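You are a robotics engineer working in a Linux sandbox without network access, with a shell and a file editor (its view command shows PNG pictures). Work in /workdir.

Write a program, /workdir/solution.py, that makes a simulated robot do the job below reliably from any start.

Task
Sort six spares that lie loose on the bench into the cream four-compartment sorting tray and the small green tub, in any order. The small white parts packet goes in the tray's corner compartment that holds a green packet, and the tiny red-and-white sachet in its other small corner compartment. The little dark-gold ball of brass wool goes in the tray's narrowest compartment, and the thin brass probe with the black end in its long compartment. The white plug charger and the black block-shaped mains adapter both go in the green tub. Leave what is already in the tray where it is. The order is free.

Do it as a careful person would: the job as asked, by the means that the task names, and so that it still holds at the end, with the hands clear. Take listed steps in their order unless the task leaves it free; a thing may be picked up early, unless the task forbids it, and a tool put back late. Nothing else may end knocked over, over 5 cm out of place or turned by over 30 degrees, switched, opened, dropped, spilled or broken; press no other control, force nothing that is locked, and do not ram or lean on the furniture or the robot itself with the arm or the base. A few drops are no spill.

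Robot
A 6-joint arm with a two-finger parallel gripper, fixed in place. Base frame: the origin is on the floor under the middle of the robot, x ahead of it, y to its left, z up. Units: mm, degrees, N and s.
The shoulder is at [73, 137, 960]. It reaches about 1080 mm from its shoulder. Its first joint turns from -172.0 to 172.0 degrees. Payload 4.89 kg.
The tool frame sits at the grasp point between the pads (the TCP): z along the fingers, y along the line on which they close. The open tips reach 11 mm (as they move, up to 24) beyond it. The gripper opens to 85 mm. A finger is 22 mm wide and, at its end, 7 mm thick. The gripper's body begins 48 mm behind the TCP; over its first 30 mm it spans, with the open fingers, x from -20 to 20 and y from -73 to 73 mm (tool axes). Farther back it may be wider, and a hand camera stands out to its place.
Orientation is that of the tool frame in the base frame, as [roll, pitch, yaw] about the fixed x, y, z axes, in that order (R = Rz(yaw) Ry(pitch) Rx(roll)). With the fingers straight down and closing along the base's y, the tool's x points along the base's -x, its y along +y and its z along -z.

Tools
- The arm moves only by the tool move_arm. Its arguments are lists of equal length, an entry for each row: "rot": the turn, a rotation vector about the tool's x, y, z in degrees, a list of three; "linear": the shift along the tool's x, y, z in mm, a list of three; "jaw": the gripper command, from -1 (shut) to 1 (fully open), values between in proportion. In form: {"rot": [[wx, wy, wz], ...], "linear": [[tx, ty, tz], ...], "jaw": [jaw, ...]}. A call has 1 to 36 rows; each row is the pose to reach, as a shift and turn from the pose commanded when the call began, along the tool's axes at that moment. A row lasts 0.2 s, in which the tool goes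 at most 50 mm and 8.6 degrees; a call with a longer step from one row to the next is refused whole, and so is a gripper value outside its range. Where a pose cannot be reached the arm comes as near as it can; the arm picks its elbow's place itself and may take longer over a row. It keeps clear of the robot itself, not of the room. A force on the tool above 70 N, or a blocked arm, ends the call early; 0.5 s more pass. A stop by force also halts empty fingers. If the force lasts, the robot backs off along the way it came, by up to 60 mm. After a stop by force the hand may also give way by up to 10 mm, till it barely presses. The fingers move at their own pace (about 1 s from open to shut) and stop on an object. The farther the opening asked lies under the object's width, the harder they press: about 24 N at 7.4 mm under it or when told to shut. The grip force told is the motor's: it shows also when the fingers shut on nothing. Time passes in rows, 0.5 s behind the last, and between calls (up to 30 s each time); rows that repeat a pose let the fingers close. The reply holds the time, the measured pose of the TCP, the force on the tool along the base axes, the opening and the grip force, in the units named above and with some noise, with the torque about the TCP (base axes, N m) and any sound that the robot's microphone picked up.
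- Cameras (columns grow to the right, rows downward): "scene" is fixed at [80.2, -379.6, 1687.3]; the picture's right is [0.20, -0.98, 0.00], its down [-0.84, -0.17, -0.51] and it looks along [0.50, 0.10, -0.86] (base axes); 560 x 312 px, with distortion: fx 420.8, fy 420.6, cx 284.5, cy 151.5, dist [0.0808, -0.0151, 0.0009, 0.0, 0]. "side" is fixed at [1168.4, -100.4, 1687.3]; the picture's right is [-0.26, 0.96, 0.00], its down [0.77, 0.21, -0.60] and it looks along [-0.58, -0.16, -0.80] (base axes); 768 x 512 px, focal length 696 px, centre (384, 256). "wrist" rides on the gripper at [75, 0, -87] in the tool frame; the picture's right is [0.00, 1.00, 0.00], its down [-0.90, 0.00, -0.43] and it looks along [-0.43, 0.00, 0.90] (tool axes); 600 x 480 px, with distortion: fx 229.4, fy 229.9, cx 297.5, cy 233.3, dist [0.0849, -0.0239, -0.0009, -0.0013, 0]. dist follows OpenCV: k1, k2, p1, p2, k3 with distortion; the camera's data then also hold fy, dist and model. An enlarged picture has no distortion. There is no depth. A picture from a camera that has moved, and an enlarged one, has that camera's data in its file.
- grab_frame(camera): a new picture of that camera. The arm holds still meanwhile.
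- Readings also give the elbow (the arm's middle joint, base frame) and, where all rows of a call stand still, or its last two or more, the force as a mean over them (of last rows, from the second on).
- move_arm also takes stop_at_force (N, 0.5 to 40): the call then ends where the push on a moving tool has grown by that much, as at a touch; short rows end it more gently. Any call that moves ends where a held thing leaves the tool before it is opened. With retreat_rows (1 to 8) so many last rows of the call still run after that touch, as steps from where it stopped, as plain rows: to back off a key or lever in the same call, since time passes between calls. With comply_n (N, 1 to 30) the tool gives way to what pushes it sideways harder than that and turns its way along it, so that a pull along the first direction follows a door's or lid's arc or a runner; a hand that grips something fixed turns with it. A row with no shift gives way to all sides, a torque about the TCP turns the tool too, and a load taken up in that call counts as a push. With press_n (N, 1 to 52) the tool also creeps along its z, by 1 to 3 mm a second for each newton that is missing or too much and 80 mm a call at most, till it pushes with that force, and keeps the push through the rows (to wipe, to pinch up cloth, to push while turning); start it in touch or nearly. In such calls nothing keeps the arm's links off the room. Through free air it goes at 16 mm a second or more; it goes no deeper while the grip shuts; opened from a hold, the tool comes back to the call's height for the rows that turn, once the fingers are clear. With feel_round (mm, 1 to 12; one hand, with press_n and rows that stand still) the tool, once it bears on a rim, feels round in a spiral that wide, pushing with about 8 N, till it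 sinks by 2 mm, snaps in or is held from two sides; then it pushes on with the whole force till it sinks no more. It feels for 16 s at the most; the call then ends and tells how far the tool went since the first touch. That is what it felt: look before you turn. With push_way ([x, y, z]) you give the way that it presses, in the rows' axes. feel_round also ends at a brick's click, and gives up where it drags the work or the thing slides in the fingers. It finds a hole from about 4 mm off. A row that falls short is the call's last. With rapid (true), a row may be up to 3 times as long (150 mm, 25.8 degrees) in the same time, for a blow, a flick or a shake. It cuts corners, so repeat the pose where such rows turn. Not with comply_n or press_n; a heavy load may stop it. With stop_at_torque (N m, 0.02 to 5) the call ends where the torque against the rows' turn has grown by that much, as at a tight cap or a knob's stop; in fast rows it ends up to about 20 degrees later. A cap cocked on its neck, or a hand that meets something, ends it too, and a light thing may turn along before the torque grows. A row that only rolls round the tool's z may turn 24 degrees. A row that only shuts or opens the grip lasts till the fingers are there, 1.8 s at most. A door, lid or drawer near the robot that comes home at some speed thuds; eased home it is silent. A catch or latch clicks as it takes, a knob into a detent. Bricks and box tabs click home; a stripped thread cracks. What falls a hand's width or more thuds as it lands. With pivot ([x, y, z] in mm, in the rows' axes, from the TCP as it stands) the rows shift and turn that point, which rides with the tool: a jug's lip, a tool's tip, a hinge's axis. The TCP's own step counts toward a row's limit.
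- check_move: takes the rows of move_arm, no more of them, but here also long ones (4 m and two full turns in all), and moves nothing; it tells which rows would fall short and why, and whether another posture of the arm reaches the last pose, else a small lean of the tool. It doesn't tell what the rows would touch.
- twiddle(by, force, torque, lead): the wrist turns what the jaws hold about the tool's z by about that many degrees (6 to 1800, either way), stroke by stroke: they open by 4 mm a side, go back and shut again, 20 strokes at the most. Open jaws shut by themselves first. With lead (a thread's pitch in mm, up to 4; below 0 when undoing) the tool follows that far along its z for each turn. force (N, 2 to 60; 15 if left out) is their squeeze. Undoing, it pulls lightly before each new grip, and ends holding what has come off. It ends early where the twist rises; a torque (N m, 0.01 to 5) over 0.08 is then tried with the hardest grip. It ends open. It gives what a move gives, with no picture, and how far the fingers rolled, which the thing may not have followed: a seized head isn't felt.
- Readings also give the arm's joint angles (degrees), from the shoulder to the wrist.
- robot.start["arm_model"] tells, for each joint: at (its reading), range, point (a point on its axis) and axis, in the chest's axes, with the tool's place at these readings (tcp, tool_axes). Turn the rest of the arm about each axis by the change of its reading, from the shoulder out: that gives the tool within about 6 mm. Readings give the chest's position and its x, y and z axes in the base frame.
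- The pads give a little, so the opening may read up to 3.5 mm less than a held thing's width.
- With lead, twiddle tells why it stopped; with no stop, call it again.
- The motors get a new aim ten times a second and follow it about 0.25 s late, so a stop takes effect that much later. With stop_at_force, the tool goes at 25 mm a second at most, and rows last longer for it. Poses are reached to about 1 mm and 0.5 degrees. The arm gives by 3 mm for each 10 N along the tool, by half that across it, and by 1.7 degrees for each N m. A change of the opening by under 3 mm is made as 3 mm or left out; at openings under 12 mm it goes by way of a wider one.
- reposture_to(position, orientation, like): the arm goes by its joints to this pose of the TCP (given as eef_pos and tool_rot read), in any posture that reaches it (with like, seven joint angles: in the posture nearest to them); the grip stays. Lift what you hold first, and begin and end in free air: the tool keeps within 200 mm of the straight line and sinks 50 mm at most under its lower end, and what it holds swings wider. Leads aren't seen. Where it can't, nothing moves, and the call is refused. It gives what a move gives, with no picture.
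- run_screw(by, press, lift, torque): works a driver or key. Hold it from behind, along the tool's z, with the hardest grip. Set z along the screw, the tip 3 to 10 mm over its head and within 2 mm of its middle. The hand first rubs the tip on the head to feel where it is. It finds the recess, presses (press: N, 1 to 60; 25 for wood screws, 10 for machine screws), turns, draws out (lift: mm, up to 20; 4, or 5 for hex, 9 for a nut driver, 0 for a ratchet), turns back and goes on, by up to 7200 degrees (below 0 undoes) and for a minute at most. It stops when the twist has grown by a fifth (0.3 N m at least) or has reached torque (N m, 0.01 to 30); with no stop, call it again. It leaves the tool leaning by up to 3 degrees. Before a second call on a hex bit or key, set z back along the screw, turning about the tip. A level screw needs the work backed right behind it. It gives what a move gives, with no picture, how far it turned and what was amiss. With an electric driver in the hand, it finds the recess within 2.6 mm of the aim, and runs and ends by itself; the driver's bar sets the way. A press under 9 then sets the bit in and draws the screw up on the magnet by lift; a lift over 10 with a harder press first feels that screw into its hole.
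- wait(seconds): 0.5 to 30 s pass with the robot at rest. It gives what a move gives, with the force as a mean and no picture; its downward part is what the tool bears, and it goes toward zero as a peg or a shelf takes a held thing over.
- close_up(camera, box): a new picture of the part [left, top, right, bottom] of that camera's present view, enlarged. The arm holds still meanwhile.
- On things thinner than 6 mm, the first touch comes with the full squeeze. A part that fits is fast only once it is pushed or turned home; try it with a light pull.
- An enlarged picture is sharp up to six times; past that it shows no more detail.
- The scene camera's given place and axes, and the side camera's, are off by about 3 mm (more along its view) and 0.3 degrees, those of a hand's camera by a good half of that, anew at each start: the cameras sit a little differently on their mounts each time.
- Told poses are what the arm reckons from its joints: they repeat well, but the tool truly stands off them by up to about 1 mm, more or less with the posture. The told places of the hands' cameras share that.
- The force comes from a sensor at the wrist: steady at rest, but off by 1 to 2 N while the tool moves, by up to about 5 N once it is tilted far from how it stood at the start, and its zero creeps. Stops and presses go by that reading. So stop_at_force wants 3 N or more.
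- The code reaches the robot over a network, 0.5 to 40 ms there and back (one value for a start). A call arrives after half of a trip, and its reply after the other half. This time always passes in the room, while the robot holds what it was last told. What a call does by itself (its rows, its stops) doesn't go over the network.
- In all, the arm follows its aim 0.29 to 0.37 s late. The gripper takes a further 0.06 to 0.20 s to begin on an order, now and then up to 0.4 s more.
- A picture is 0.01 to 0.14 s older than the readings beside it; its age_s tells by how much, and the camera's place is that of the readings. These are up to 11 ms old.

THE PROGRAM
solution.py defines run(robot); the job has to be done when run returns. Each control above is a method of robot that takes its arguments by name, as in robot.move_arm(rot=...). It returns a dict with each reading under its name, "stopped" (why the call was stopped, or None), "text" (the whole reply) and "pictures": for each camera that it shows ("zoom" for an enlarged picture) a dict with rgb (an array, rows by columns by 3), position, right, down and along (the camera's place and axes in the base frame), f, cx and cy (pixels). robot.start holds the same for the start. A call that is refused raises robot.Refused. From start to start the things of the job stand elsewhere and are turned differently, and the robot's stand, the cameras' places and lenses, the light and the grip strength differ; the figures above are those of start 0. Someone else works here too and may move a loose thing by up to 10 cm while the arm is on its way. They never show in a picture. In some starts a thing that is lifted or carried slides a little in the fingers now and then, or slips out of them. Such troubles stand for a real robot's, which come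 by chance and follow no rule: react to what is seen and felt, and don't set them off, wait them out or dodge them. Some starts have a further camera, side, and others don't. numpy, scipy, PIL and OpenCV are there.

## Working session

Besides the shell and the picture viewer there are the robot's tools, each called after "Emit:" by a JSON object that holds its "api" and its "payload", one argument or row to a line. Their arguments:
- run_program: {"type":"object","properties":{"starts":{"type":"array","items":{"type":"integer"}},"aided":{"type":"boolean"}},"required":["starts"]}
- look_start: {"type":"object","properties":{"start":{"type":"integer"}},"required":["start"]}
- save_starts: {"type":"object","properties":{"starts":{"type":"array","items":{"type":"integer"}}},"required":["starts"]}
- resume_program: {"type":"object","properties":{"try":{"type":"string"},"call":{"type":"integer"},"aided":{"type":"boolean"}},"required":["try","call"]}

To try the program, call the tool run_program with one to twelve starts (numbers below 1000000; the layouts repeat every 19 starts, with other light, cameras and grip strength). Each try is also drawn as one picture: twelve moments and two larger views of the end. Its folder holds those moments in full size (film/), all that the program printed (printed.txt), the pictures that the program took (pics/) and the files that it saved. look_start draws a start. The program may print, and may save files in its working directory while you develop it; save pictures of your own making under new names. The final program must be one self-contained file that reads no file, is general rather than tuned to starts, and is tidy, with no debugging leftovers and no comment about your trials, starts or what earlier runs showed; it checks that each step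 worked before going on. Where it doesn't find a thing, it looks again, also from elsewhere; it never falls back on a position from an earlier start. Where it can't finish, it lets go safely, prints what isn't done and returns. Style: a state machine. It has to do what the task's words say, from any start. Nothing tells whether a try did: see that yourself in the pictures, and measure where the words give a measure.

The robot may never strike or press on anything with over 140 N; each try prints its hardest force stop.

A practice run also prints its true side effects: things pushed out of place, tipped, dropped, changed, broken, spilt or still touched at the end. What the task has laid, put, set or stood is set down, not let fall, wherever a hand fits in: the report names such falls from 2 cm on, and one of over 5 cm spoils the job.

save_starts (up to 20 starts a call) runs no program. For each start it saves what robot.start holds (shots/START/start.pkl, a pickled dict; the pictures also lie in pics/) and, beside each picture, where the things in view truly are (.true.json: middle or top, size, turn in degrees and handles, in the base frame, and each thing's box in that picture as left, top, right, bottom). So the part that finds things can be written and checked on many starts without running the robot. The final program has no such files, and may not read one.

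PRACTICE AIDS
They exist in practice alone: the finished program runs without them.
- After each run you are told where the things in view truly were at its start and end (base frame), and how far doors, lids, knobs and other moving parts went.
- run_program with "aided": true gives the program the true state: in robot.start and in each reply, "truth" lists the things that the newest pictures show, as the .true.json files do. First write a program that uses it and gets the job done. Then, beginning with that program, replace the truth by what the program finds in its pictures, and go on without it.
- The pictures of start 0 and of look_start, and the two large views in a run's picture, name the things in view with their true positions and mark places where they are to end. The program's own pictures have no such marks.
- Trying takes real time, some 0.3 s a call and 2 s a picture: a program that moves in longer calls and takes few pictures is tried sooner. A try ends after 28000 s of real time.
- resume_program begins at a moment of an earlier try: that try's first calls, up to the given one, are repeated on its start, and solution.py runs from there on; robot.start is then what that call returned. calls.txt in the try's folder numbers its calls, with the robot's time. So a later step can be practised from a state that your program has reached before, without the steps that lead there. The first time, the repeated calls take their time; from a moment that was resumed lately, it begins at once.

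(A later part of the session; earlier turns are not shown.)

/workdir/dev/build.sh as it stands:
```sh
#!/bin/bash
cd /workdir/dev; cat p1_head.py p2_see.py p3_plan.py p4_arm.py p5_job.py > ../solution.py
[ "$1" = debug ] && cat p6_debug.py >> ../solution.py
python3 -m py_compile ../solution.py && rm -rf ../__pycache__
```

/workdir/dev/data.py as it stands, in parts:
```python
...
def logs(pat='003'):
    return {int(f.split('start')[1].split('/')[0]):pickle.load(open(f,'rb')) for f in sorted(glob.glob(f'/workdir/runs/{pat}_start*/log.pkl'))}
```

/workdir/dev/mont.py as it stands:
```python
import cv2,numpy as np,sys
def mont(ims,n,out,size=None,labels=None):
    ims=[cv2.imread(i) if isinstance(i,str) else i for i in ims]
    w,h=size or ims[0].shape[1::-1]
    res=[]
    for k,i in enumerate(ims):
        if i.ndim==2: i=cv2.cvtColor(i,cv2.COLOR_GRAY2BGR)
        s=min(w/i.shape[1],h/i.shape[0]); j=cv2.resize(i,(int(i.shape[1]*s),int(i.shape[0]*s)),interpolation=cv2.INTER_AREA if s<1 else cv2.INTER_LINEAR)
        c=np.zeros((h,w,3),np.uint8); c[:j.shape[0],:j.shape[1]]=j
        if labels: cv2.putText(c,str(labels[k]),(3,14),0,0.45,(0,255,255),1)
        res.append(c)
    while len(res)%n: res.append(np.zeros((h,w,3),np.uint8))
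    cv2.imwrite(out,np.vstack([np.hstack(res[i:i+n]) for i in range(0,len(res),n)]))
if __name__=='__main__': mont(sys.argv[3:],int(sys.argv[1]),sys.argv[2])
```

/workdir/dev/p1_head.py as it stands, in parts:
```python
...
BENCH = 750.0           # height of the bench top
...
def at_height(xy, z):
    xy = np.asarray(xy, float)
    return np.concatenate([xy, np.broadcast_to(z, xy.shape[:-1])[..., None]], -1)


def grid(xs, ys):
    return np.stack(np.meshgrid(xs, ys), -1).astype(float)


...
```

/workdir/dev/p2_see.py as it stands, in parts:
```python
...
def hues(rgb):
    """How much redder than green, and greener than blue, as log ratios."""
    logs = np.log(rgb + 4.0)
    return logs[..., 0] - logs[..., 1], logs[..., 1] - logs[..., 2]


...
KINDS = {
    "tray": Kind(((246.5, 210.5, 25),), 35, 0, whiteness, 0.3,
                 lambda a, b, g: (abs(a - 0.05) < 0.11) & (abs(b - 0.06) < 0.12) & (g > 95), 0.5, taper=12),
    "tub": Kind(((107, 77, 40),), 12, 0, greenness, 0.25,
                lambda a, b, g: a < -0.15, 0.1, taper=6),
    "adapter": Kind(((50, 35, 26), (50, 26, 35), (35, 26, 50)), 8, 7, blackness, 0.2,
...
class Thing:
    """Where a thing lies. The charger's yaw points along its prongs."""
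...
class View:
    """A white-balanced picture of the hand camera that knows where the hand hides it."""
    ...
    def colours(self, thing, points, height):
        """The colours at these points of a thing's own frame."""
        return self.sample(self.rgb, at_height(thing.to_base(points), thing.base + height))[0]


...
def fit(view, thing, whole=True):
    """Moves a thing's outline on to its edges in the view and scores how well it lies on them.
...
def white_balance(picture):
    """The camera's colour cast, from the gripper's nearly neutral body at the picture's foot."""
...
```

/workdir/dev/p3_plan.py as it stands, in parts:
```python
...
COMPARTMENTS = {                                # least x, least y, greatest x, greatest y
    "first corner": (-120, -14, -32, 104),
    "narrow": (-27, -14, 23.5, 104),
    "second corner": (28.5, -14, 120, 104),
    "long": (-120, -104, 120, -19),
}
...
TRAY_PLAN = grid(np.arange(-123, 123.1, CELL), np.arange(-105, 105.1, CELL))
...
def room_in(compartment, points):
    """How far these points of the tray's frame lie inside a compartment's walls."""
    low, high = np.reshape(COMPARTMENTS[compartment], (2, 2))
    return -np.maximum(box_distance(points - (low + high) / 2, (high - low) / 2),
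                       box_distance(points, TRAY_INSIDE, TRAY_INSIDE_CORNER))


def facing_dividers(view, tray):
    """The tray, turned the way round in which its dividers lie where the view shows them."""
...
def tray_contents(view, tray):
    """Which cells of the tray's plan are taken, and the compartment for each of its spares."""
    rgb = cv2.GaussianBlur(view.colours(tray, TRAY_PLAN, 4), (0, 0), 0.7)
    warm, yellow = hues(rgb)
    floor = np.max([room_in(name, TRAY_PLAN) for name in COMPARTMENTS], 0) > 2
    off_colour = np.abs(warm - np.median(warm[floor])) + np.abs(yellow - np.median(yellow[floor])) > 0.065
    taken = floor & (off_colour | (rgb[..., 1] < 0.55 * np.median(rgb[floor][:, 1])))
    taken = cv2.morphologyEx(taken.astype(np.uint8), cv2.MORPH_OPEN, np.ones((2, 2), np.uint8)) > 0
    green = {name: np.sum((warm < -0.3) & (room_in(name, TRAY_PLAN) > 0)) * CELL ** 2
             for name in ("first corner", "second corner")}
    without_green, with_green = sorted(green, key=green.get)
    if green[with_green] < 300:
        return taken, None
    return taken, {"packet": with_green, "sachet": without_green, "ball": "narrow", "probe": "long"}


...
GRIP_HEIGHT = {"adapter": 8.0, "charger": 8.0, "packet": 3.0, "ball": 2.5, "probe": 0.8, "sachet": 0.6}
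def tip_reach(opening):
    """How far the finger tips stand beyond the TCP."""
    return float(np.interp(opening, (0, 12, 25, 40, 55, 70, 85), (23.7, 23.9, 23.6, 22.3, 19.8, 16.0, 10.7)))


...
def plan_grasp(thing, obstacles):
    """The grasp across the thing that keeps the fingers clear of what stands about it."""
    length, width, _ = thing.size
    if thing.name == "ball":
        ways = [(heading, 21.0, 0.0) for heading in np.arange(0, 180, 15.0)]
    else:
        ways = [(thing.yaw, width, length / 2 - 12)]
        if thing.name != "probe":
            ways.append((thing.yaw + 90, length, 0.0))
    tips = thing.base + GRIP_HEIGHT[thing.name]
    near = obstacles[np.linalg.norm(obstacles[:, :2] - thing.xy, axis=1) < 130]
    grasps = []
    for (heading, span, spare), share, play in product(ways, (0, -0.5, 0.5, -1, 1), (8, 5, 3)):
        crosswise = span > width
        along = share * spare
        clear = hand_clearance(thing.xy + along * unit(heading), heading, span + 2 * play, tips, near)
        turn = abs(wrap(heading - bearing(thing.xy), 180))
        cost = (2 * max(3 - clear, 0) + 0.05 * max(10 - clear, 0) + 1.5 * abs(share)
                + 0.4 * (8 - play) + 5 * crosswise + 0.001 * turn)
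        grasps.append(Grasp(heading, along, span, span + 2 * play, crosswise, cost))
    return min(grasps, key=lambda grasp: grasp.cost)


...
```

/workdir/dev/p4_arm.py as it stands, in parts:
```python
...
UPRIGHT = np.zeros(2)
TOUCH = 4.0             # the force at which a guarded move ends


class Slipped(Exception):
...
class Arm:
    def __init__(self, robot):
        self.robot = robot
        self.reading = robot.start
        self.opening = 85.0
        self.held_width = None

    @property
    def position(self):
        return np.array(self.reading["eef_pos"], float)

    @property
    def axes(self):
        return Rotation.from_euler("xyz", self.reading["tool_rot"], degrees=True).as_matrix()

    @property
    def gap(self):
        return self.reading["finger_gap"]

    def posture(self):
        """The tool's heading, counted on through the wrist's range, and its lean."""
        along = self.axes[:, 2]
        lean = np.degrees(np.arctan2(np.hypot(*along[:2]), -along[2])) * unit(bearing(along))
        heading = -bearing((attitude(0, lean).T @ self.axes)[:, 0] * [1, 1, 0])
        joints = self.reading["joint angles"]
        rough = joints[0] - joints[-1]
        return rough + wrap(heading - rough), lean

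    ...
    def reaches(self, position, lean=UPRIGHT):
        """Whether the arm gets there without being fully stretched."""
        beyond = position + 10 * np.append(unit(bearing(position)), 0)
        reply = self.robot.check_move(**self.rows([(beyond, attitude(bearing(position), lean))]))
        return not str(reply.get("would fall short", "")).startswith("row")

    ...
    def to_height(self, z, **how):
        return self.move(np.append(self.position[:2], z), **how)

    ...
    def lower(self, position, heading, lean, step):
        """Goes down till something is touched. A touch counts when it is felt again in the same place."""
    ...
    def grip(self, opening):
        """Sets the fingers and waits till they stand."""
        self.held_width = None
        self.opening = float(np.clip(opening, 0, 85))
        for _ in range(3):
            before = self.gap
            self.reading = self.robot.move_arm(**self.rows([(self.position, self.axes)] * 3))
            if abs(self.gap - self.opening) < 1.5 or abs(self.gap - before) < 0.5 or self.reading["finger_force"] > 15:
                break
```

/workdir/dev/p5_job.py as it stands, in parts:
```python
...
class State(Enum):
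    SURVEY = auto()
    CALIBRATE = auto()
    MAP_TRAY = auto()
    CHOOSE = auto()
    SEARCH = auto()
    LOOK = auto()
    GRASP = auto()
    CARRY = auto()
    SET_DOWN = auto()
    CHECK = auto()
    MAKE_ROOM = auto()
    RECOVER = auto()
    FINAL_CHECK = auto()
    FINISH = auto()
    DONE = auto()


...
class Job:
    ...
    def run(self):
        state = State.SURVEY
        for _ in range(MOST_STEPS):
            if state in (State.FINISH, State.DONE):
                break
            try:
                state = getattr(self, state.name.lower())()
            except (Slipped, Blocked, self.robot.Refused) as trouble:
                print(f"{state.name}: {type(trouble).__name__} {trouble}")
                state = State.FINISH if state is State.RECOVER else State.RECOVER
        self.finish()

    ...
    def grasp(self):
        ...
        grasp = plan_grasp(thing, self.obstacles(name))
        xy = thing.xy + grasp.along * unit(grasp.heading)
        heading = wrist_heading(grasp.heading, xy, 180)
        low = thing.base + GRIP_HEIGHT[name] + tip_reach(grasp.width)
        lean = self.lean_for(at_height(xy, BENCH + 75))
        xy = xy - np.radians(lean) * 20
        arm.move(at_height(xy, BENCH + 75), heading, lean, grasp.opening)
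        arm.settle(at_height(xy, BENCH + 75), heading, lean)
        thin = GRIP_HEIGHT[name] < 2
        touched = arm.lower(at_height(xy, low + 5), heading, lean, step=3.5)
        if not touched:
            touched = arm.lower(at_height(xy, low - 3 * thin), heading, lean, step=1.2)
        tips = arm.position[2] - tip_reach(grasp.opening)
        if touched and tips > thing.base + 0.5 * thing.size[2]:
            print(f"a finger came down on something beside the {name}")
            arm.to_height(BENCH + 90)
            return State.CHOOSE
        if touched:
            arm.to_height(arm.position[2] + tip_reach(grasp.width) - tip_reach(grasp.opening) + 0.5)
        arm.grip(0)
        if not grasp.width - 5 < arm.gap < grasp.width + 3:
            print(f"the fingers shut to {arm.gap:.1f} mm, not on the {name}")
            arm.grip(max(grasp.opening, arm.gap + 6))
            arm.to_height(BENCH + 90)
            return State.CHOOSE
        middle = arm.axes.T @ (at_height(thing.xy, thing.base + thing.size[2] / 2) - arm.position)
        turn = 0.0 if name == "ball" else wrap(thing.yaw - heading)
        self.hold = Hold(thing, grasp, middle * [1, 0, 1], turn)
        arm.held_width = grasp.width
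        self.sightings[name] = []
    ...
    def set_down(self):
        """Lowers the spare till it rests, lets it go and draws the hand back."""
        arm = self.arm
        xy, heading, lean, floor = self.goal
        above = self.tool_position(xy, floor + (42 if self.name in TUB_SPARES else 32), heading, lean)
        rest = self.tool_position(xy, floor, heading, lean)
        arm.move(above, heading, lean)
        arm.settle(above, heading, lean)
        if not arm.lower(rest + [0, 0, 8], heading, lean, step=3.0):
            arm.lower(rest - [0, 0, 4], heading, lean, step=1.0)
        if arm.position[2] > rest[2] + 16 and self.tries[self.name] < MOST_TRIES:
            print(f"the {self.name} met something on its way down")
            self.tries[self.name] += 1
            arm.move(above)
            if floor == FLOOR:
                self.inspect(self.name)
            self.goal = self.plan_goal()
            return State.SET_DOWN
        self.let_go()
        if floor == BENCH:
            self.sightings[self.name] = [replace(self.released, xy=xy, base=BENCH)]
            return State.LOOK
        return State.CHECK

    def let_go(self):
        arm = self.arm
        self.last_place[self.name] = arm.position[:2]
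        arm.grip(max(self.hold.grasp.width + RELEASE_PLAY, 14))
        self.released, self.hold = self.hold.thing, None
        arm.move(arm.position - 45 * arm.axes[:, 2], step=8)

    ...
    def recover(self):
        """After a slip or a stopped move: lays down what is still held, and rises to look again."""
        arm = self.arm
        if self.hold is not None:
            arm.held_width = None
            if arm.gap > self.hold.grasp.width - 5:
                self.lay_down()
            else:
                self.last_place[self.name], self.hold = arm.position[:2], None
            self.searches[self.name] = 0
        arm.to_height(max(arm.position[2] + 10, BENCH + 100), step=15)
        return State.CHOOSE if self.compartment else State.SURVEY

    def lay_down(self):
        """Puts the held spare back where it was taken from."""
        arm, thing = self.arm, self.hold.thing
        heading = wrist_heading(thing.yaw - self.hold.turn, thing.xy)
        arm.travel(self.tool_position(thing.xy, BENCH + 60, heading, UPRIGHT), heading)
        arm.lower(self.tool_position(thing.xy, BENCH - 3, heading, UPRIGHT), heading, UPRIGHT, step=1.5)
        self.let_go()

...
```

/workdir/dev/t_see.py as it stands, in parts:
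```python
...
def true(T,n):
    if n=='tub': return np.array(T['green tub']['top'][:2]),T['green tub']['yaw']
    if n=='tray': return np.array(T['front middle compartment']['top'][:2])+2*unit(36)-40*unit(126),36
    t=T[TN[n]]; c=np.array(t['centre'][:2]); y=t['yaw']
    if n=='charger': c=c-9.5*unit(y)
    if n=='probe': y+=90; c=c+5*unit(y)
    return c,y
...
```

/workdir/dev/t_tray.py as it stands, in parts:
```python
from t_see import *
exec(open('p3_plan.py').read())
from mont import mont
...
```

```bash
cd /workdir/dev
python3 - <<'E'
import re
s=open('p4_arm.py').read()
s=s.replace('''            if abs(self.gap - self.opening) < 1.5 or abs(self.gap - before) < 0.5 or self.reading["finger_force"] > 15:
                break
''','''            if abs(self.gap - self.opening) < 1.5 or abs(self.gap - before) < 0.5 or self.squeeze > 15:
                break

    def pinch(self, width, free_force):
        """Takes a flat thing off the bench with a few newtons, as a full squeeze would pop it out."""
        bite = 1.1
        for _ in range(8):
            self.grip(width + 4)
            bearing_down = self.upward_force - free_force
            if bearing_down > 1.2:
                self.to_height(self.position[2] + GIVE * bearing_down)
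            self.grip(width - bite)
            squeezes = [self.squeeze]
            self.grip(width - bite)
            squeezes.append(self.squeeze)
            if 1.5 < np.mean(squeezes) and max(squeezes) < 9:
                return True
            bite += -0.2 if max(squeezes) >= 9 else 0.25
        return False
''')
s=s.replace('''    def posture(self):''','''    @property
    def squeeze(self):
        return self.reading["finger_force"]

    @property
    def upward_force(self):
        return self.reading["ft_force"][2]

    def posture(self):''')
s=s.replace('''TOUCH = 4.0             # the force at which a guarded move ends
''','''TOUCH = 4.0             # the force at which a guarded move ends
GIVE = 0.3              # how far the arm gives along the tool for each newton
''')
s=s.replace('''        return not str(reply.get("would fall short", "")).startswith("row")''','''        return "would fall short" not in reply["text"]''')
open('p4_arm.py','w').write(s)
s=open('p5_job.py').read()
old=s[s.index("        thin = GRIP_HEIGHT[name] < 2\n"):s.index("            print(f\"the fingers shut to")]
new='''        free_force, thin = arm.upward_force, GRIP_HEIGHT[name] < 2
        touched = arm.lower(at_height(xy, low + 5), heading, lean, step=3.5)
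        if not touched:
            touched = arm.lower(at_height(xy, low - 4 * thin), heading, lean, step=1.2)
        tips = arm.position[2] - tip_reach(grasp.opening)
        if touched and tips > thing.base + 0.5 * thing.size[2]:
            print(f"a finger came down on something beside the {name}")
            arm.to_height(BENCH + 90)
            return State.CHOOSE
        if name == "sachet":
            taken = arm.pinch(grasp.width, free_force)
        else:
            if touched:
                arm.to_height(arm.position[2] + tip_reach(grasp.width) - tip_reach(grasp.opening) + 0.5)
            arm.grip(0)
            taken = grasp.width - 5 < arm.gap < grasp.width + 3
        if not taken:
'''
s=s.replace(old,new)
s=s.replace("    FINISH = auto()\n    DONE = auto()\n","    FINISH = auto()\n").replace("if state in (State.FINISH, State.DONE):","if state is State.FINISH:")
s=s.replace('''        self.let_go()
        if floor == BENCH:
            self.sightings[self.name] = [replace(self.released, xy=xy, base=BENCH)]''','''        thing = self.hold.thing
        self.let_go()
        if floor == BENCH:
            self.sightings[self.name] = [replace(thing, xy=xy, base=BENCH)]''')
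s=s.replace("        self.released, self.hold = self.hold.thing, None\n","        self.hold = None\n")
s=s.replace('''            if arm.gap > self.hold.grasp.width - 5:
                self.lay_down()''','''            if arm.gap > 2 and arm.squeeze > 1.2:
                self.lay_down()''')
open('p5_job.py','w').write(s)
s=open('p3_plan.py').read()
s=s.replace('''        if thing.name != "probe":
            ways.append''','''        if thing.name not in ("probe", "sachet"):
            ways.append''')
open('p3_plan.py','w').write(s)
E
cat t_tray.py; cat data.py
```

```text
from t_see import *
exec(open('p3_plan.py').read())
from mont import mont
L=logs(); ims=[]
for s,l in L.items():
    T=l[-1]['truth']; w=white_balance(l[0]['pic']); v=View(l[5]['pic'],w,0,False); c,y=true(T,'tray')
    tray=facing_dividers(v,fit(v,Thing('tray',c,y+180*(s%2),KINDS['tray'].sizes[0]),False)); taken,comp=tray_contents(v,tray)
    im=v.colours(tray,TRAY_PLAN,4)[...,::-1].astype(np.uint8).copy(); im[taken]=im[taken]//2+[120,0,120]; im=cv2.resize(im,None,fx=3,fy=3); t0=time.time()
    for n,sz,wd in (('packet',(60,36,17),36),('sachet',(40,16,5),16),('ball',(24,24,21),21),('probe',(62,8,8),8)):
        th=Thing(n,np.zeros(2),0,sz); p,yw=free_spot(comp[n],taken,th,Grasp(0,0,wd,wd+16,False,0))
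        for half in (footprint(th),np.array([11,wd/2+15])):
            q=(np.array([[1,1],[1,-1],[-1,-1],[-1,1]])*half)@axes(yw)+p; cv2.polylines(im,[((q+[123,105])*2+1).astype(np.int32)],True,(0,0,255))
    print(s,tray.yaw,comp['packet'],time.time()-t0); ims.append(im)
mont(ims,3,'/tmp/a.png')
import pickle,glob,numpy as np,cv2
def logs(pat='003'):
    return {int(f.split('start')[1].split('/')[0]):pickle.load(open(f,'rb')) for f in sorted(glob.glob(f'/workdir/runs/{pat}_start*/log.pkl'))}
```

```bash
cd /workdir/dev; cat > t_tray2.py <<'E'
from t_see import *
exec(open('p3_plan.py').read())
from mont import mont
L=logs(); ims=[]
for s,l in list(L.items())[:3]:
    T=l[-1]['truth']; w=white_balance(l[0]['pic']); v=View(l[5]['pic'],w,0,False); c,y=true(T,'tray')
    tray=facing_dividers(v,fit(v,Thing('tray',c,y+180*(s%2),KINDS['tray'].sizes[0]),False))
    P=grid(np.arange(-123,123.1,.5),np.arange(-105,105.1,.5))
    rgb=v.colours(tray,P,4); ims.append(rgb[...,::-1].astype(np.uint8).copy())
    a,b=hues(cv2.GaussianBlur(rgb,(0,0),2)); d=np.abs(a-np.median(a))+np.abs(b-np.median(b))
    ims.append(np.clip(d*2500,0,255).astype(np.uint8))
    g=np.log(cv2.GaussianBlur(rgb[...,1],(0,0),1)+4); bh=cv2.morphologyEx(g,cv2.MORPH_BLACKHAT,np.ones((11,11)))
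    ims.append(np.clip(bh*700,0,255).astype(np.uint8))
mont(ims,3,'/tmp/a.png')
E
python3 t_tray2.py | tail -3
```

```text
(no output)
```

View /tmp/a.png

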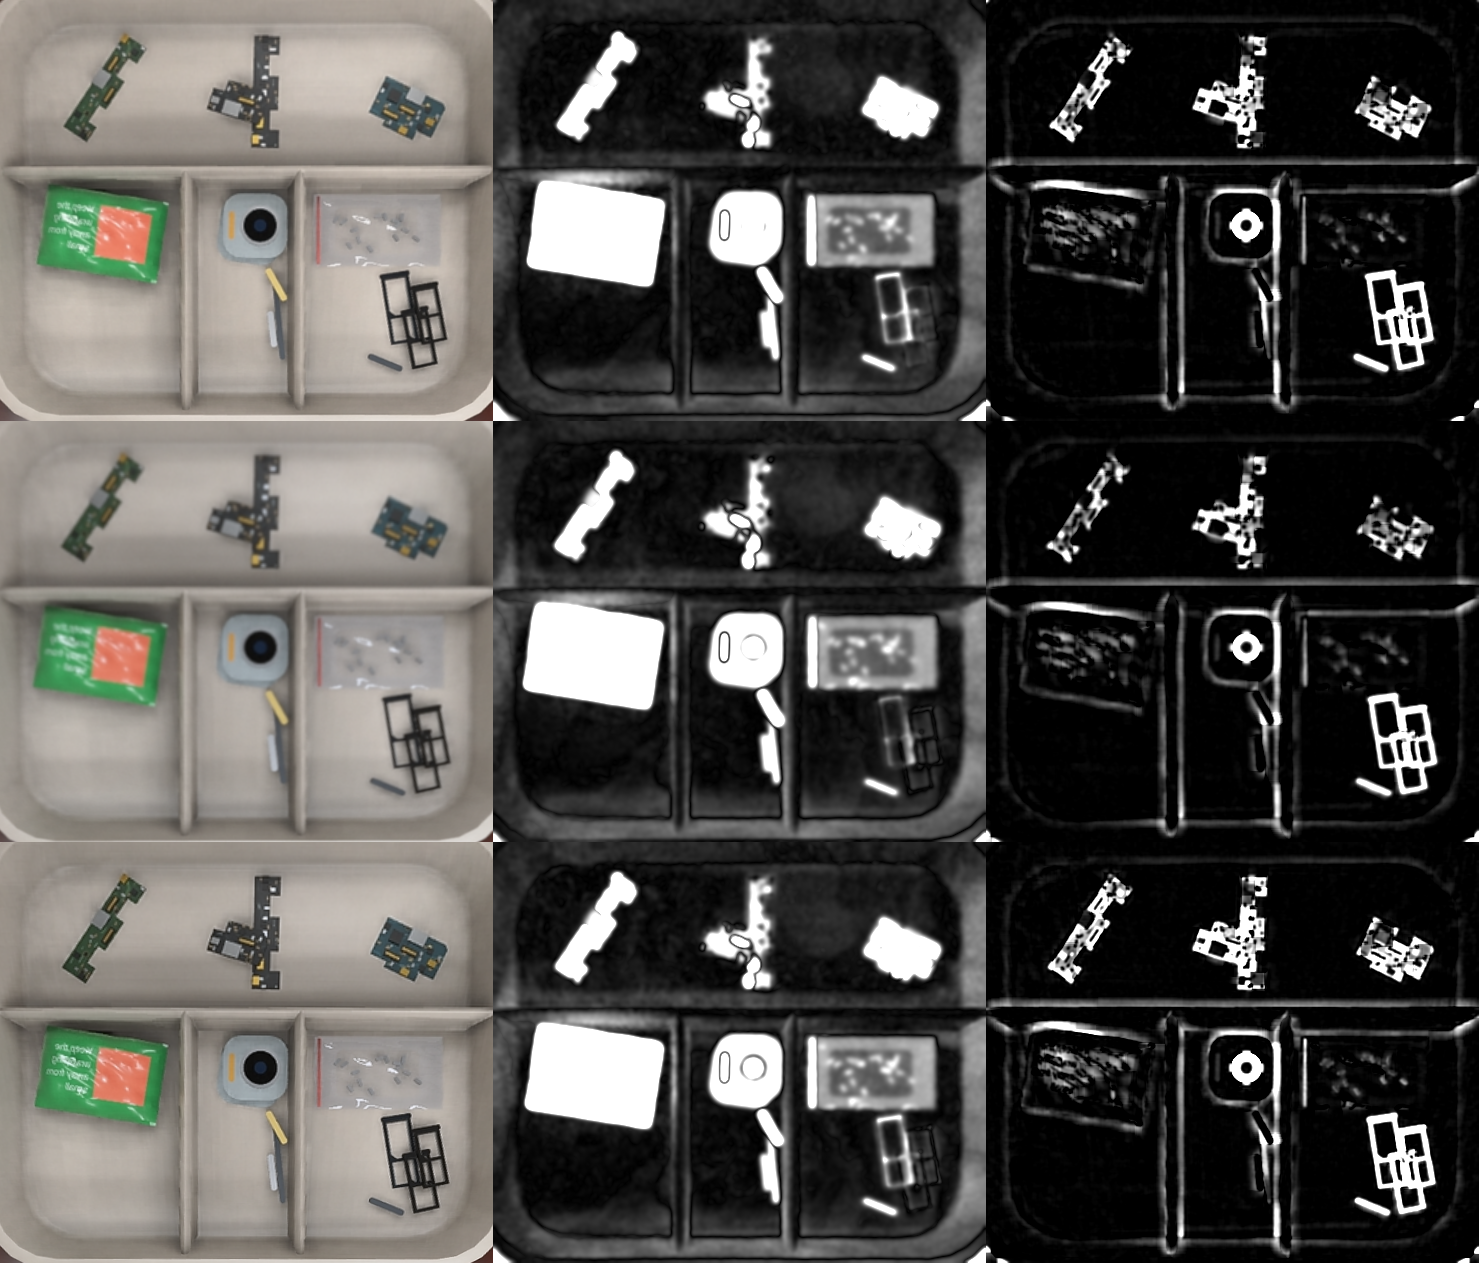

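```bash
cd /workdir/dev; python3 - <<'E'
s=open('p3_plan.py').read()
old=s[s.index("    rgb = cv2.GaussianBlur(view.colours(tray, TRAY_PLAN, 4)"):s.index("    green = {name:")]
new='''    rgb = view.colours(tray, TRAY_PLAN, 4)
    warm, yellow = hues(cv2.GaussianBlur(rgb, (0, 0), 0.8))
    floor = np.max([room_in(name, TRAY_PLAN) for name in COMPARTMENTS], 0) > 2
    warmer, yellower = warm - np.median(warm[floor]), yellow - np.median(yellow[floor])
    taken = (warmer + yellower < -0.035) | (np.abs(warmer) + np.abs(yellower) > 0.11)
    taken |= rgb[..., 1] < 0.55 * np.median(rgb[floor][:, 1])
    taken = cv2.morphologyEx((taken & floor).astype(np.uint8), cv2.MORPH_CLOSE, np.ones((7, 7), np.uint8))
    taken = cv2.medianBlur(taken, 3) > 0
'''
s=s.replace(old,new)
open('p3_plan.py','w').write(s)
E
python3 t_tray.py | tail -6
```

```text
20 36.18594979152319 first corner 0.8268570899963379
22 35.90702510423841 first corner 0.8491575717926025
23 395.72107531271524 first corner 0.8375825881958008
26 36.09297489576159 first corner 0.8572287559509277
27 395.81405020847683 first corner 0.8117766380310059
33 396.0 first corner 0.8860728740692139
```

View /tmp/a.png

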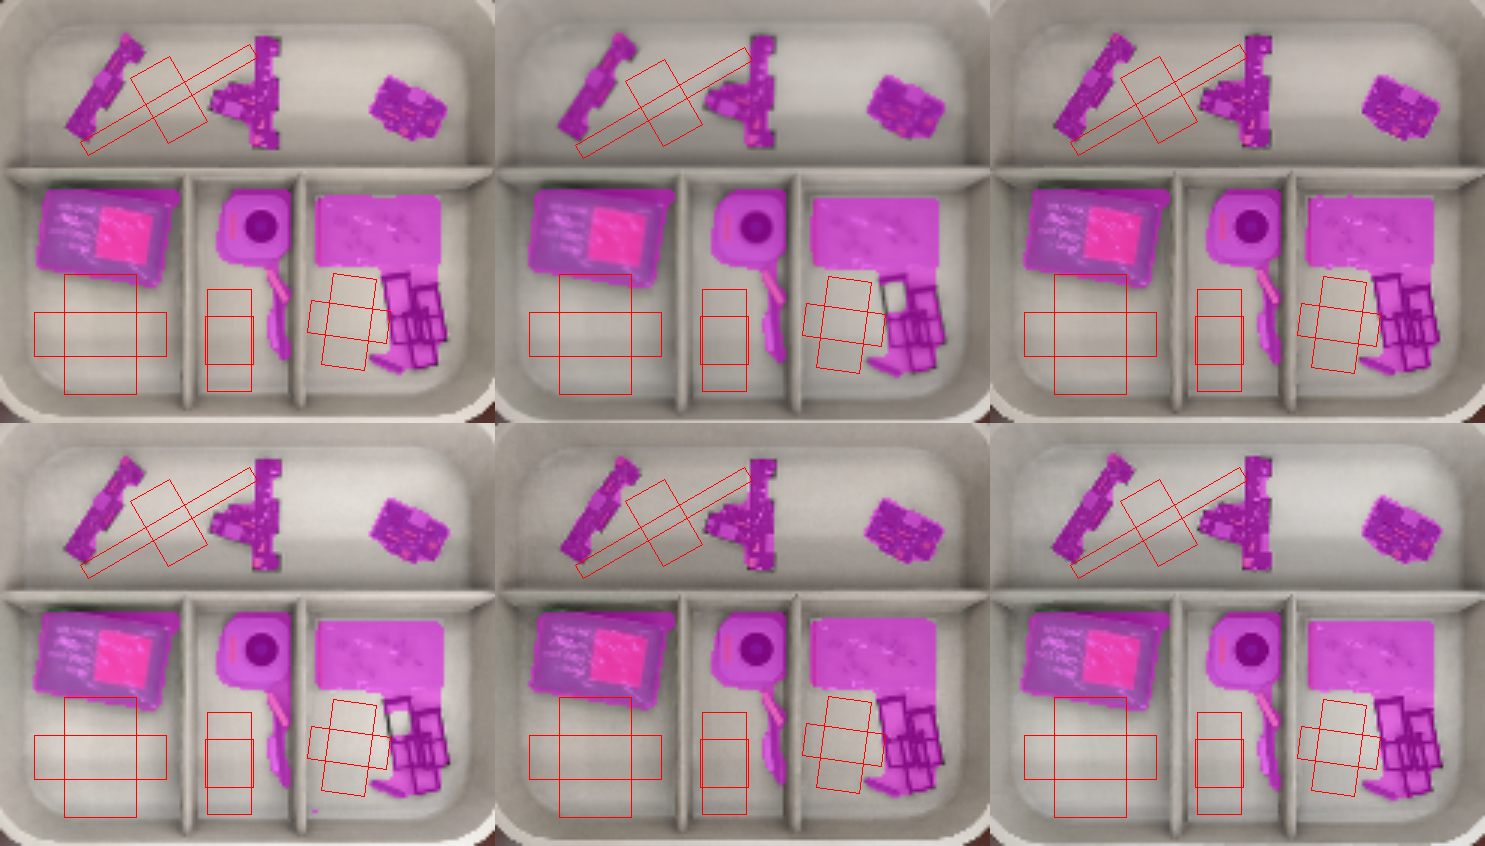

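```bash
cd /workdir/dev; ./build.sh debug; cat > sm.py <<'E'
import sys,glob,re
for f in sorted(glob.glob(f'/workdir/runs/{sys.argv[1]}_start*/trace.txt'),key=lambda f:int(f.split('start')[1].split('/')[0])):
    L=open(f).read().split('\n'); out=[]; 
    for l in L:
        if l and not l.startswith((' ','=>','!!')) and l.split()[0].isupper():
            w=l.split(); 
            if w[0] not in('CHOOSE',): out.append({'SURVEY':'Sv','CALIBRATE':'Cal','MAP_TRAY':'Map','LOOK':'| '+w[-1][:3]+' L','GRASP':'G','CARRY':'C','SET_DOWN':'D','CHECK':'K','MAKE_ROOM':'M','SEARCH':'| '+w[-1][:3]+' SEARCH'}.get(w[0],w[0]))
        elif l.startswith('!!'): out.append('['+l[3:60]+']')
        elif 'heard' in l: out.append('(%s)'%l.split("'heard':")[1][:12])
    print(f.split('/')[3],' '.join(out))
E
```

```text
(no output)
```

Emit:
{"api": "run_program", "payload": {
  "starts": [0,1,2,3,4,5],
  "aided": true
}}

```text
start 0: the program ran to its end; ended at 497 s after 364 calls; force stops 0; side effects: none; picture: runs/010_start0/film.png
truly, at the start (base frame, mm): plug charger middle [569.0, -257.0, 762.0], turned 151.0 degrees; green tub top [813.0, -106.0, 752.0], turned -135.0 degrees; mains adapter middle [489.0, -175.0, 763.0], turned -136.0 degrees; brass wool ball middle [474.0, -274.0, 760.0], turned -133.0 degrees; front middle compartment top [696.0, -500.0, 752.0], turned -144.0 degrees; brass probe middle [690.0, -209.0, 754.0], turned -135.0 degrees; long back compartment top [755.0, -577.0, 752.0], turned -144.0 degrees; paste sachet middle [472.0, -337.0, 752.0], turned 29.0 degrees; front left compartment top [753.0, -458.0, 752.0], turned -144.0 degrees; narrow parts packet middle [402.0, -299.0, 759.0], turned -9.0 degrees; front right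 compartment top [640.0, -541.0, 752.0], turned -144.0 degrees; good parts tub middle [813.0, -106.0, 770.0], turned -135.0 degrees
truly, at the end (base frame, mm): plug charger middle [805.0, -113.0, 773.0], turned 45.0 degrees; green tub top [813.0, -106.0, 752.0], turned -135.0 degrees; mains adapter middle [833.0, -87.0, 765.0], turned 136.0 degrees; brass wool ball middle [679.0, -483.0, 763.0], turned -65.0 degrees; front middle compartment top [698.0, -500.0, 752.0], turned -149.0 degrees; brass probe middle [709.0, -601.0, 756.0], turned -89.0 degrees; long back compartment top [750.0, -582.0, 752.0], turned -149.0 degrees; paste sachet middle [735.0, -458.0, 755.0], turned 38.0 degrees; front left compartment top [759.0, -463.0, 752.0], turned -149.0 degrees; narrow parts packet middle [635.0, -514.0, 761.0], turned 30.0 degrees; front right compartment top [639.0, -535.0, 752.0], turned -149.0 degrees; charging board middle [745.0, -582.0, 755.0], turned -130.0 degrees; sorting tray middle [721.0, -533.0, 762.0], turned -149.0 degrees; charging board middle [760.0, -579.0, 753.0], turned -57.0 degrees; camera cover middle [720.0, -523.0, 755.0], turned -58.0 degrees; camera cover middle [716.0, -522.0, 753.0], turned -51.0 degrees
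truly, parts that move: carton lid turns from 0 (shut) to 200 (open) degrees: 187.2 at the start, 187.2 to 187.2 on the way, 187.2 at the end; top storage box front latch turns from 0 (shut) to 80 (open) degrees: 0 at the start, 0 to 0 on the way, 0 at the end; middle storage box front latch turns from 0 (shut) to 80 (open) degrees: 0 at the start, 0 to 0 on the way, 0 at the end; bottom storage box front latch turns from 0 (shut) to 80 (open) degrees: 0 at the start, 0 to 0 on the way, 0 at the end; separator power switch turns from -12 (shut) to 12 (open) degrees: -12 at the start, -12 to -12 on the way, -12 at the end; middle storage box lid turns from 0 (shut) to 170 (open) degrees: -0 at the start, -0 to -0 on the way, -0 at the end; temperature up key slides from 0 (shut) to 2 (open) mm: -0 at the start, -0 to -0 on the way, -0 at the end; temperature down key slides from 0 (shut) to 2 (open) mm: -0 at the start, -0 to -0 on the way, -0 at the end
the fingers shut to 0.0 mm, not on the ball; the packet is not seen in its place; a finger came down on something beside the packet; a finger came down on something beside the packet; the fingers shut to 0.0 mm, not on the packet; the fingers shut to 0.0 mm, not on the packet; the fingers shut to 0.0 mm, not on the packet; not done: packet

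start 1: the program ran to its end; ended at 432 s after 296 calls; force stops 0; side effects: none; picture: runs/010_start1/film.png
truly, at the start (base frame, mm): plug charger middle [564.0, -75.0, 762.0], turned 139.0 degrees; green tub top [849.0, 0.0, 752.0], turned -135.0 degrees; mains adapter middle [699.0, 43.0, 763.0], turned 115.0 degrees; brass wool ball middle [682.0, -145.0, 760.0], turned 91.0 degrees; front middle compartment top [731.0, -394.0, 752.0], turned -144.0 degrees; brass probe middle [726.0, -103.0, 754.0], turned -135.0 degrees; long back compartment top [790.0, -471.0, 752.0], turned -144.0 degrees; paste sachet middle [516.0, -112.0, 752.0], turned -18.0 degrees; front left compartment top [789.0, -352.0, 752.0], turned -144.0 degrees; narrow parts packet middle [567.0, -184.0, 759.0], turned -49.0 degrees; front right compartment top [675.0, -435.0, 752.0], turned -144.0 degrees; short parts packet middle [692.0, -457.0, 761.0], turned -135.0 degrees; antenna strip middle [738.0, -372.0, 753.0], turned -60.0 degrees; middle storage box front latch middle [600.0, -661.0, 906.0], turned to 0.0 degrees (shut 0.0, open 80.0); top storage box front latch middle [598.0, -681.0, 938.0], turned to 0.0 degrees (shut 0.0, open 80.0); bottom storage box front latch middle [601.0, -648.0, 873.0], turned to 0.0 degrees (shut 0.0, open 80.0)
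truly, at the end (base frame, mm): plug charger middle [843.0, -5.0, 773.0], turned 45.0 degrees; green tub top [849.0, 0.0, 752.0], turned -135.0 degrees; mains adapter middle [868.0, 20.0, 765.0], turned 136.0 degrees; brass wool ball middle [707.0, -377.0, 763.0], turned 142.0 degrees; front middle compartment top [731.0, -393.0, 752.0], turned -144.0 degrees; brass probe middle [729.0, -492.0, 757.0], turned -49.0 degrees; long back compartment top [789.0, -471.0, 752.0], turned -144.0 degrees; paste sachet middle [756.0, -338.0, 756.0], turned 35.0 degrees; front left compartment top [789.0, -352.0, 752.0], turned -144.0 degrees; narrow parts packet middle [667.0, -411.0, 761.0], turned -54.0 degrees; front right compartment top [675.0, -433.0, 752.0], turned -144.0 degrees; charging board middle [785.0, -472.0, 755.0], turned -125.0 degrees; sorting tray middle [756.0, -425.0, 762.0], turned -144.0 degrees; charging board middle [800.0, -467.0, 753.0], turned -53.0 degrees; camera cover middle [755.0, -416.0, 755.0], turned -53.0 degrees; camera cover middle [752.0, -415.0, 753.0], turned -46.0 degrees
truly, parts that move: middle storage box front latch turns from 0 (shut) to 80 (open) degrees: 0 at the start, 0 to 0 on the way, 0 at the end; top storage box front latch turns from 0 (shut) to 80 (open) degrees: 0 at the start, 0 to 0 on the way, 0 at the end; bottom storage box front latch turns from 0 (shut) to 80 (open) degrees: 0 at the start, 0 to 0 on the way, 0 at the end; temperature up key slides from 0 (shut) to 2 (open) mm: -0 at the start, -0 to -0 on the way, -0 at the end; top storage box lid turns from 0 (shut) to 170 (open) degrees: -0 at the start, -0 to -0 on the way, -0 at the end; middle storage box lid turns from 0 (shut) to 170 (open) degrees: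 -0 at the start, -0 to -0 on the way, -0 at the end; front carton flap turns from 0 (shut) to 190 (open) degrees: 172 at the start, 172 to 172 on the way, 172 at the end; carton lid turns from 0 (shut) to 200 (open) degrees: 187.2 at the start, 187.2 to 187.2 on the way, 187.2 at the end
the sachet is not seen in its place; the fingers shut to 12.9 mm, not on the sachet; CARRY: Slipped ; all six spares are sorted

start 2: the program ran to its end; ended at 288 s after 185 calls; force stops 0; side effects: none; picture: runs/010_start2/film.png
truly, at the start (base frame, mm): plug charger middle [564.0, -182.0, 762.0], turned -145.0 degrees; green tub top [778.0, 0.0, 752.0], turned -135.0 degrees; mains adapter middle [666.0, 7.0, 763.0], turned -127.0 degrees; brass wool ball middle [448.0, -247.0, 760.0], turned 167.0 degrees; front middle compartment top [661.0, -394.0, 752.0], turned -144.0 degrees; brass probe middle [655.0, -103.0, 754.0], turned -135.0 degrees; long back compartment top [719.0, -471.0, 752.0], turned -144.0 degrees; paste sachet middle [635.0, -204.0, 752.0], turned 9.0 degrees; front left compartment top [718.0, -352.0, 752.0], turned -144.0 degrees; narrow parts packet middle [465.0, -161.0, 759.0], turned 31.0 degrees; front right compartment top [605.0, -435.0, 752.0], turned -144.0 degrees; good parts tub middle [778.0, 0.0, 770.0], turned -135.0 degrees
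truly, at the end (base frame, mm): plug charger middle [772.0, -6.0, 773.0], turned 45.0 degrees; green tub top [778.0, 0.0, 752.0], turned -135.0 degrees; mains adapter middle [797.0, 21.0, 765.0], turned 136.0 degrees; brass wool ball middle [641.0, -380.0, 763.0], turned -128.0 degrees; front middle compartment top [661.0, -394.0, 752.0], turned -144.0 degrees; brass probe middle [662.0, -493.0, 757.0], turned -49.0 degrees; long back compartment top [719.0, -471.0, 752.0], turned -144.0 degrees; paste sachet middle [687.0, -341.0, 756.0], turned 29.0 degrees; front left compartment top [718.0, -352.0, 752.0], turned -144.0 degrees; narrow parts packet middle [595.0, -413.0, 761.0], turned -54.0 degrees; front right compartment top [605.0, -435.0, 752.0], turned -144.0 degrees; charging board middle [715.0, -472.0, 755.0], turned -125.0 degrees; sorting tray middle [686.0, -426.0, 762.0], turned -144.0 degrees; charging board middle [730.0, -468.0, 753.0], turned -52.0 degrees; camera cover middle [685.0, -417.0, 755.0], turned -53.0 degrees; camera cover middle [682.0, -416.0, 753.0], turned -46.0 degrees
truly, parts that move: front carton flap turns from 0 (shut) to 190 (open) degrees: 172 at the start, 172 to 172 on the way, 172 at the end; carton lid turns from 0 (shut) to 200 (open) degrees: 187.2 at the start, 187.2 to 187.2 on the way, 187.2 at the end; top storage box front latch turns from 0 (shut) to 80 (open) degrees: 0 at the start, 0 to 0 on the way, 0 at the end; middle storage box front latch turns from 0 (shut) to 80 (open) degrees: 0 at the start, 0 to 0 on the way, 0 at the end; bottom storage box front latch turns from 0 (shut) to 80 (open) degrees: 0 at the start, 0 to 0 on the way, 0 at the end; top storage box back latch turns from 0 (shut) to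 80 (open) degrees: 0 at the start, 0 to 0 on the way, 0 at the end; separator power switch turns from -12 (shut) to 12 (open) degrees: -12 at the start, -12 to -12 on the way, -12 at the end; temperature up key slides from 0 (shut) to 2 (open) mm: -0 at the start, -0 to -0 on the way, -0 at the end
all six spares are sorted

start 3: the program ran to its end; ended at 276 s after 176 calls; force stops 0; side effects: none; picture: runs/010_start3/film.png
truly, at the start (base frame, mm): plug charger middle [564.0, -242.0, 762.0], turned 70.0 degrees; green tub top [813.0, -35.0, 752.0], turned -135.0 degrees; mains adapter middle [728.0, 24.0, 763.0], turned -66.0 degrees; brass wool ball middle [644.0, -163.0, 760.0], turned 140.0 degrees; front middle compartment top [696.0, -429.0, 752.0], turned -144.0 degrees; brass probe middle [690.0, -138.0, 754.0], turned -135.0 degrees; long back compartment top [755.0, -507.0, 752.0], turned -144.0 degrees; paste sachet middle [525.0, -79.0, 752.0], turned -35.0 degrees; front left compartment top [753.0, -388.0, 752.0], turned -144.0 degrees; narrow parts packet middle [384.0, -248.0, 759.0], turned 161.0 degrees; front right compartment top [640.0, -470.0, 752.0], turned -144.0 degrees; good parts tub middle [813.0, -35.0, 770.0], turned -135.0 degrees
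truly, at the end (base frame, mm): plug charger middle [807.0, -41.0, 773.0], turned 45.0 degrees; green tub top [814.0, -35.0, 752.0], turned -135.0 degrees; mains adapter middle [835.0, -15.0, 765.0], turned -44.0 degrees; brass wool ball middle [675.0, -415.0, 763.0], turned -169.0 degrees; front middle compartment top [696.0, -429.0, 752.0], turned -144.0 degrees; brass probe middle [715.0, -530.0, 756.0], turned -84.0 degrees; long back compartment top [755.0, -507.0, 752.0], turned -144.0 degrees; paste sachet middle [729.0, -387.0, 755.0], turned 44.0 degrees; front left compartment top [753.0, -388.0, 752.0], turned -144.0 degrees; narrow parts packet middle [626.0, -455.0, 761.0], turned 125.0 degrees; front right compartment top [640.0, -470.0, 752.0], turned -144.0 degrees; charging board middle [751.0, -508.0, 755.0], turned -125.0 degrees; sorting tray middle [721.0, -461.0, 762.0], turned -144.0 degrees; charging board middle [765.0, -503.0, 753.0], turned -52.0 degrees; camera cover middle [720.0, -452.0, 755.0], turned -53.0 degrees; camera cover middle [717.0, -451.0, 753.0], turned -46.0 degrees
truly, parts that move: middle storage box front latch turns from 0 (shut) to 80 (open) degrees: 0 at the start, 0 to 0 on the way, 0 at the end; top storage box front latch turns from 0 (shut) to 80 (open) degrees: 0 at the start, 0 to 0 on the way, 0 at the end; bottom storage box front latch turns from 0 (shut) to 80 (open) degrees: 0 at the start, 0 to 0 on the way, 0 at the end; temperature up key slides from 0 (shut) to 2 (open) mm: -0 at the start, -0 to -0 on the way, -0 at the end; temperature down key slides from 0 (shut) to 2 (open) mm: -0 at the start, -0 to -0 on the way, -0 at the end; top storage box lid turns from 0 (shut) to 170 (open) degrees: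 -0 at the start, -0 to -0 on the way, -0 at the end; middle storage box lid turns from 0 (shut) to 170 (open) degrees: -0 at the start, -0 to -0 on the way, -0 at the end; front carton flap turns from 0 (shut) to 190 (open) degrees: 172 at the start, 172 to 172 on the way, 172 at the end
all six spares are sorted

start 4: the program ran to its end; ended at 361 s after 249 calls; force stops 0; side effects: none; picture: runs/010_start4/film.png
truly, at the start (base frame, mm): plug charger middle [619.0, -337.0, 762.0], turned 95.0 degrees; green tub top [849.0, -71.0, 752.0], turned -135.0 degrees; mains adapter middle [807.0, -152.0, 763.0], turned 128.0 degrees; brass wool ball middle [480.0, -281.0, 760.0], turned 51.0 degrees; front middle compartment top [731.0, -465.0, 752.0], turned -144.0 degrees; brass probe middle [726.0, -174.0, 754.0], turned -135.0 degrees; long back compartment top [790.0, -542.0, 752.0], turned -144.0 degrees; paste sachet middle [695.0, -102.0, 752.0], turned -140.0 degrees; front left compartment top [789.0, -423.0, 752.0], turned -144.0 degrees; narrow parts packet middle [638.0, -56.0, 759.0], turned 74.0 degrees; front right compartment top [675.0, -505.0, 752.0], turned -144.0 degrees; good parts tub middle [849.0, -71.0, 770.0], turned -135.0 degrees
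truly, at the end (base frame, mm): plug charger middle [843.0, -77.0, 773.0], turned 45.0 degrees; green tub top [849.0, -71.0, 752.0], turned -135.0 degrees; mains adapter middle [868.0, -51.0, 765.0], turned 136.0 degrees; brass wool ball middle [710.0, -450.0, 763.0], turned 117.0 degrees; front middle compartment top [731.0, -465.0, 752.0], turned -144.0 degrees; brass probe middle [744.0, -559.0, 757.0], turned 135.0 degrees; long back compartment top [790.0, -542.0, 752.0], turned -144.0 degrees; paste sachet middle [758.0, -410.0, 756.0], turned -144.0 degrees; front left compartment top [789.0, -423.0, 752.0], turned -144.0 degrees; narrow parts packet middle [667.0, -484.0, 761.0], turned 127.0 degrees; front right compartment top [675.0, -505.0, 752.0], turned -144.0 degrees; sorting tray middle [757.0, -496.0, 762.0], turned -144.0 degrees; charging board middle [786.0, -543.0, 755.0], turned -125.0 degrees; camera cover middle [756.0, -487.0, 755.0], turned -53.0 degrees; charging board middle [800.0, -539.0, 753.0], turned -52.0 degrees; camera cover middle [752.0, -487.0, 753.0], turned -46.0 degrees
truly, parts that move: front carton flap turns from 0 (shut) to 190 (open) degrees: 172 at the start, 172 to 172 on the way, 172 at the end; top storage box front latch turns from 0 (shut) to 80 (open) degrees: 0 at the start, 0 to 0 on the way, 0 at the end; middle storage box front latch turns from 0 (shut) to 80 (open) degrees: 0 at the start, 0 to 0 on the way, 0 at the end; bottom storage box front latch turns from 0 (shut) to 80 (open) degrees: 0 at the start, 0 to 0 on the way, 0 at the end; separator power switch turns from -12 (shut) to 12 (open) degrees: -12 at the start, -12 to -12 on the way, -12 at the end; temperature up key slides from 0 (shut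) to 2 (open) mm: -0 at the start, -0 to -0 on the way, -0 at the end; vacuum button slides from 0 (shut) to 2 (open) mm: -0 at the start, -0 to -0 on the way, -0 at the end; carton lid turns from 0 (shut) to 200 (open) degrees: 187.2 at the start, 187.2 to 187.2 on the way, 187.2 at the end
the fingers shut to 0.0 mm, not on the packet; all six spares are sorted

start 5: the program ran to its end; ended at 315 s after 201 calls; force stops 0; side effects: none; picture: runs/010_start5/film.png
truly, at the start (base frame, mm): plug charger middle [564.0, -322.0, 762.0], turned -82.0 degrees; green tub top [813.0, -35.0, 752.0], turned -135.0 degrees; mains adapter middle [701.0, -218.0, 763.0], turned 162.0 degrees; brass wool ball middle [597.0, -228.0, 760.0], turned 177.0 degrees; front middle compartment top [696.0, -429.0, 752.0], turned -144.0 degrees; brass probe middle [690.0, -138.0, 754.0], turned -135.0 degrees; long back compartment top [755.0, -507.0, 752.0], turned -144.0 degrees; paste sachet middle [465.0, -265.0, 752.0], turned 87.0 degrees; front left compartment top [753.0, -388.0, 752.0], turned -144.0 degrees; narrow parts packet middle [394.0, -233.0, 759.0], turned 66.0 degrees; front right compartment top [640.0, -470.0, 752.0], turned -144.0 degrees; good parts tub middle [813.0, -35.0, 770.0], turned -135.0 degrees; charging board middle [812.0, -268.0, 755.0], turned -135.0 degrees; charging board middle [825.0, -252.0, 751.0], turned 65.0 degrees; shield can middle [858.0, -215.0, 757.0], turned 175.0 degrees; charging board middle [848.0, -231.0, 753.0], turned -102.0 degrees
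truly, at the end (base frame, mm): plug charger middle [808.0, -43.0, 773.0], turned 46.0 degrees; green tub top [814.0, -36.0, 752.0], turned -134.0 degrees; mains adapter middle [832.0, -14.0, 765.0], turned 136.0 degrees; brass wool ball middle [676.0, -416.0, 763.0], turned -133.0 degrees; front middle compartment top [696.0, -429.0, 752.0], turned -144.0 degrees; brass probe middle [719.0, -531.0, 756.0], turned -84.0 degrees; long back compartment top [755.0, -507.0, 752.0], turned -144.0 degrees; paste sachet middle [724.0, -375.0, 756.0], turned -152.0 degrees; front left compartment top [753.0, -388.0, 752.0], turned -144.0 degrees; narrow parts packet middle [627.0, -456.0, 761.0], turned 126.0 degrees; front right compartment top [640.0, -470.0, 752.0], turned -144.0 degrees; charging board middle [751.0, -508.0, 755.0], turned -125.0 degrees; charging board middle [765.0, -503.0, 753.0], turned -52.0 degrees; sorting tray middle [721.0, -461.0, 762.0], turned -144.0 degrees; camera cover middle [720.0, -452.0, 755.0], turned -53.0 degrees; camera cover middle [717.0, -451.0, 753.0], turned -46.0 degrees
truly, parts that move: front carton flap turns from 0 (shut) to 190 (open) degrees: 172 at the start, 172 to 172 on the way, 172 at the end; carton lid turns from 0 (shut) to 200 (open) degrees: 187.2 at the start, 187.2 to 187.2 on the way, 187.2 at the end; top storage box front latch turns from 0 (shut) to 80 (open) degrees: 0 at the start, 0 to 0 on the way, 0 at the end; middle storage box front latch turns from 0 (shut) to 80 (open) degrees: 0 at the start, 0 to 0 on the way, 0 at the end; bottom storage box front latch turns from 0 (shut) to 80 (open) degrees: 0 at the start, 0 to 0 on the way, 0 at the end; top storage box back latch turns from 0 (shut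) to 80 (open) degrees: 0 at the start, 0 to 0 on the way, 0 at the end; middle storage box lid turns from 0 (shut) to 170 (open) degrees: -0 at the start, -0 to -0 on the way, -0 at the end; temperature up key slides from 0 (shut) to 2 (open) mm: -0 at the start, -0 to -0 on the way, -0 at the end
the fingers shut to 0.0 mm, not on the charger; all six spares are sorted
```

```bash
cd /workdir/dev; python3 sm.py 010
```

```text
010_start0 Sv Cal Map | ada L G C D K M K | sac L G C D K | pro L G C D K | bal L G [the fingers shut to 0.0 mm, not on the ball] | bal L G C D K | pac L G C D K [the packet is not seen in its place] | pac SEARCH | cha L | cha L G C D K | pac L G [a finger came down on something beside the packet] | pac L G [a finger came down on something beside the packet] | pac L G [the fingers shut to 0.0 mm, not on the packet] | pac L G [the fingers shut to 0.0 mm, not on the packet] | pac L | pac SEARCH | pac L G [the fingers shut to 0.0 mm, not on the packet] FINAL_CHECK FINISH [not done: packet]
010_start1 Sv Cal Map | ada L G C D K M K | cha L G C D K | pac L G C D K | sac L G C D K [the sachet is not seen in its place] | sac SEARCH | pro L G C D K | bal L G C D K | sac L G [the fingers shut to 12.9 mm, not on the sachet] | sac L G C [CARRY: Slipped ] RECOVER | sac SEARCH | sac L G C D K FINAL_CHECK FINISH [all six spares are sorted]
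010_start2 Sv Cal Map | ada L G C D K M K | cha L G C D K | pac L G C D K | sac L G C D K | pro L G C D K | bal L G C D K FINAL_CHECK FINISH [all six spares are sorted]
010_start3 Sv Cal Map | ada L G C D K M K | cha L G C D K | pac L G C D K | sac L G C D K | pro L G C D K | bal L G C D K FINAL_CHECK FINISH [all six spares are sorted]
010_start4 Sv Cal Map | pac L G [the fingers shut to 0.0 mm, not on the packet] | pac L | pac SEARCH | pac L G C D K | sac L G C D K | pro L G C D K | bal L G C D K | ada L G C D K M K | cha L | cha SEARCH | cha L G C D K FINAL_CHECK FINISH [all six spares are sorted]
010_start5 Sv Cal Map | ada L G C D K M K | cha L G [the fingers shut to 0.0 mm, not on the charger] | cha L | cha SEARCH | cha L G C D K | pac L G C D K | sac L G C D K | pro L G C D K | bal L G C D K FINAL_CHECK FINISH [all six spares are sorted]
```

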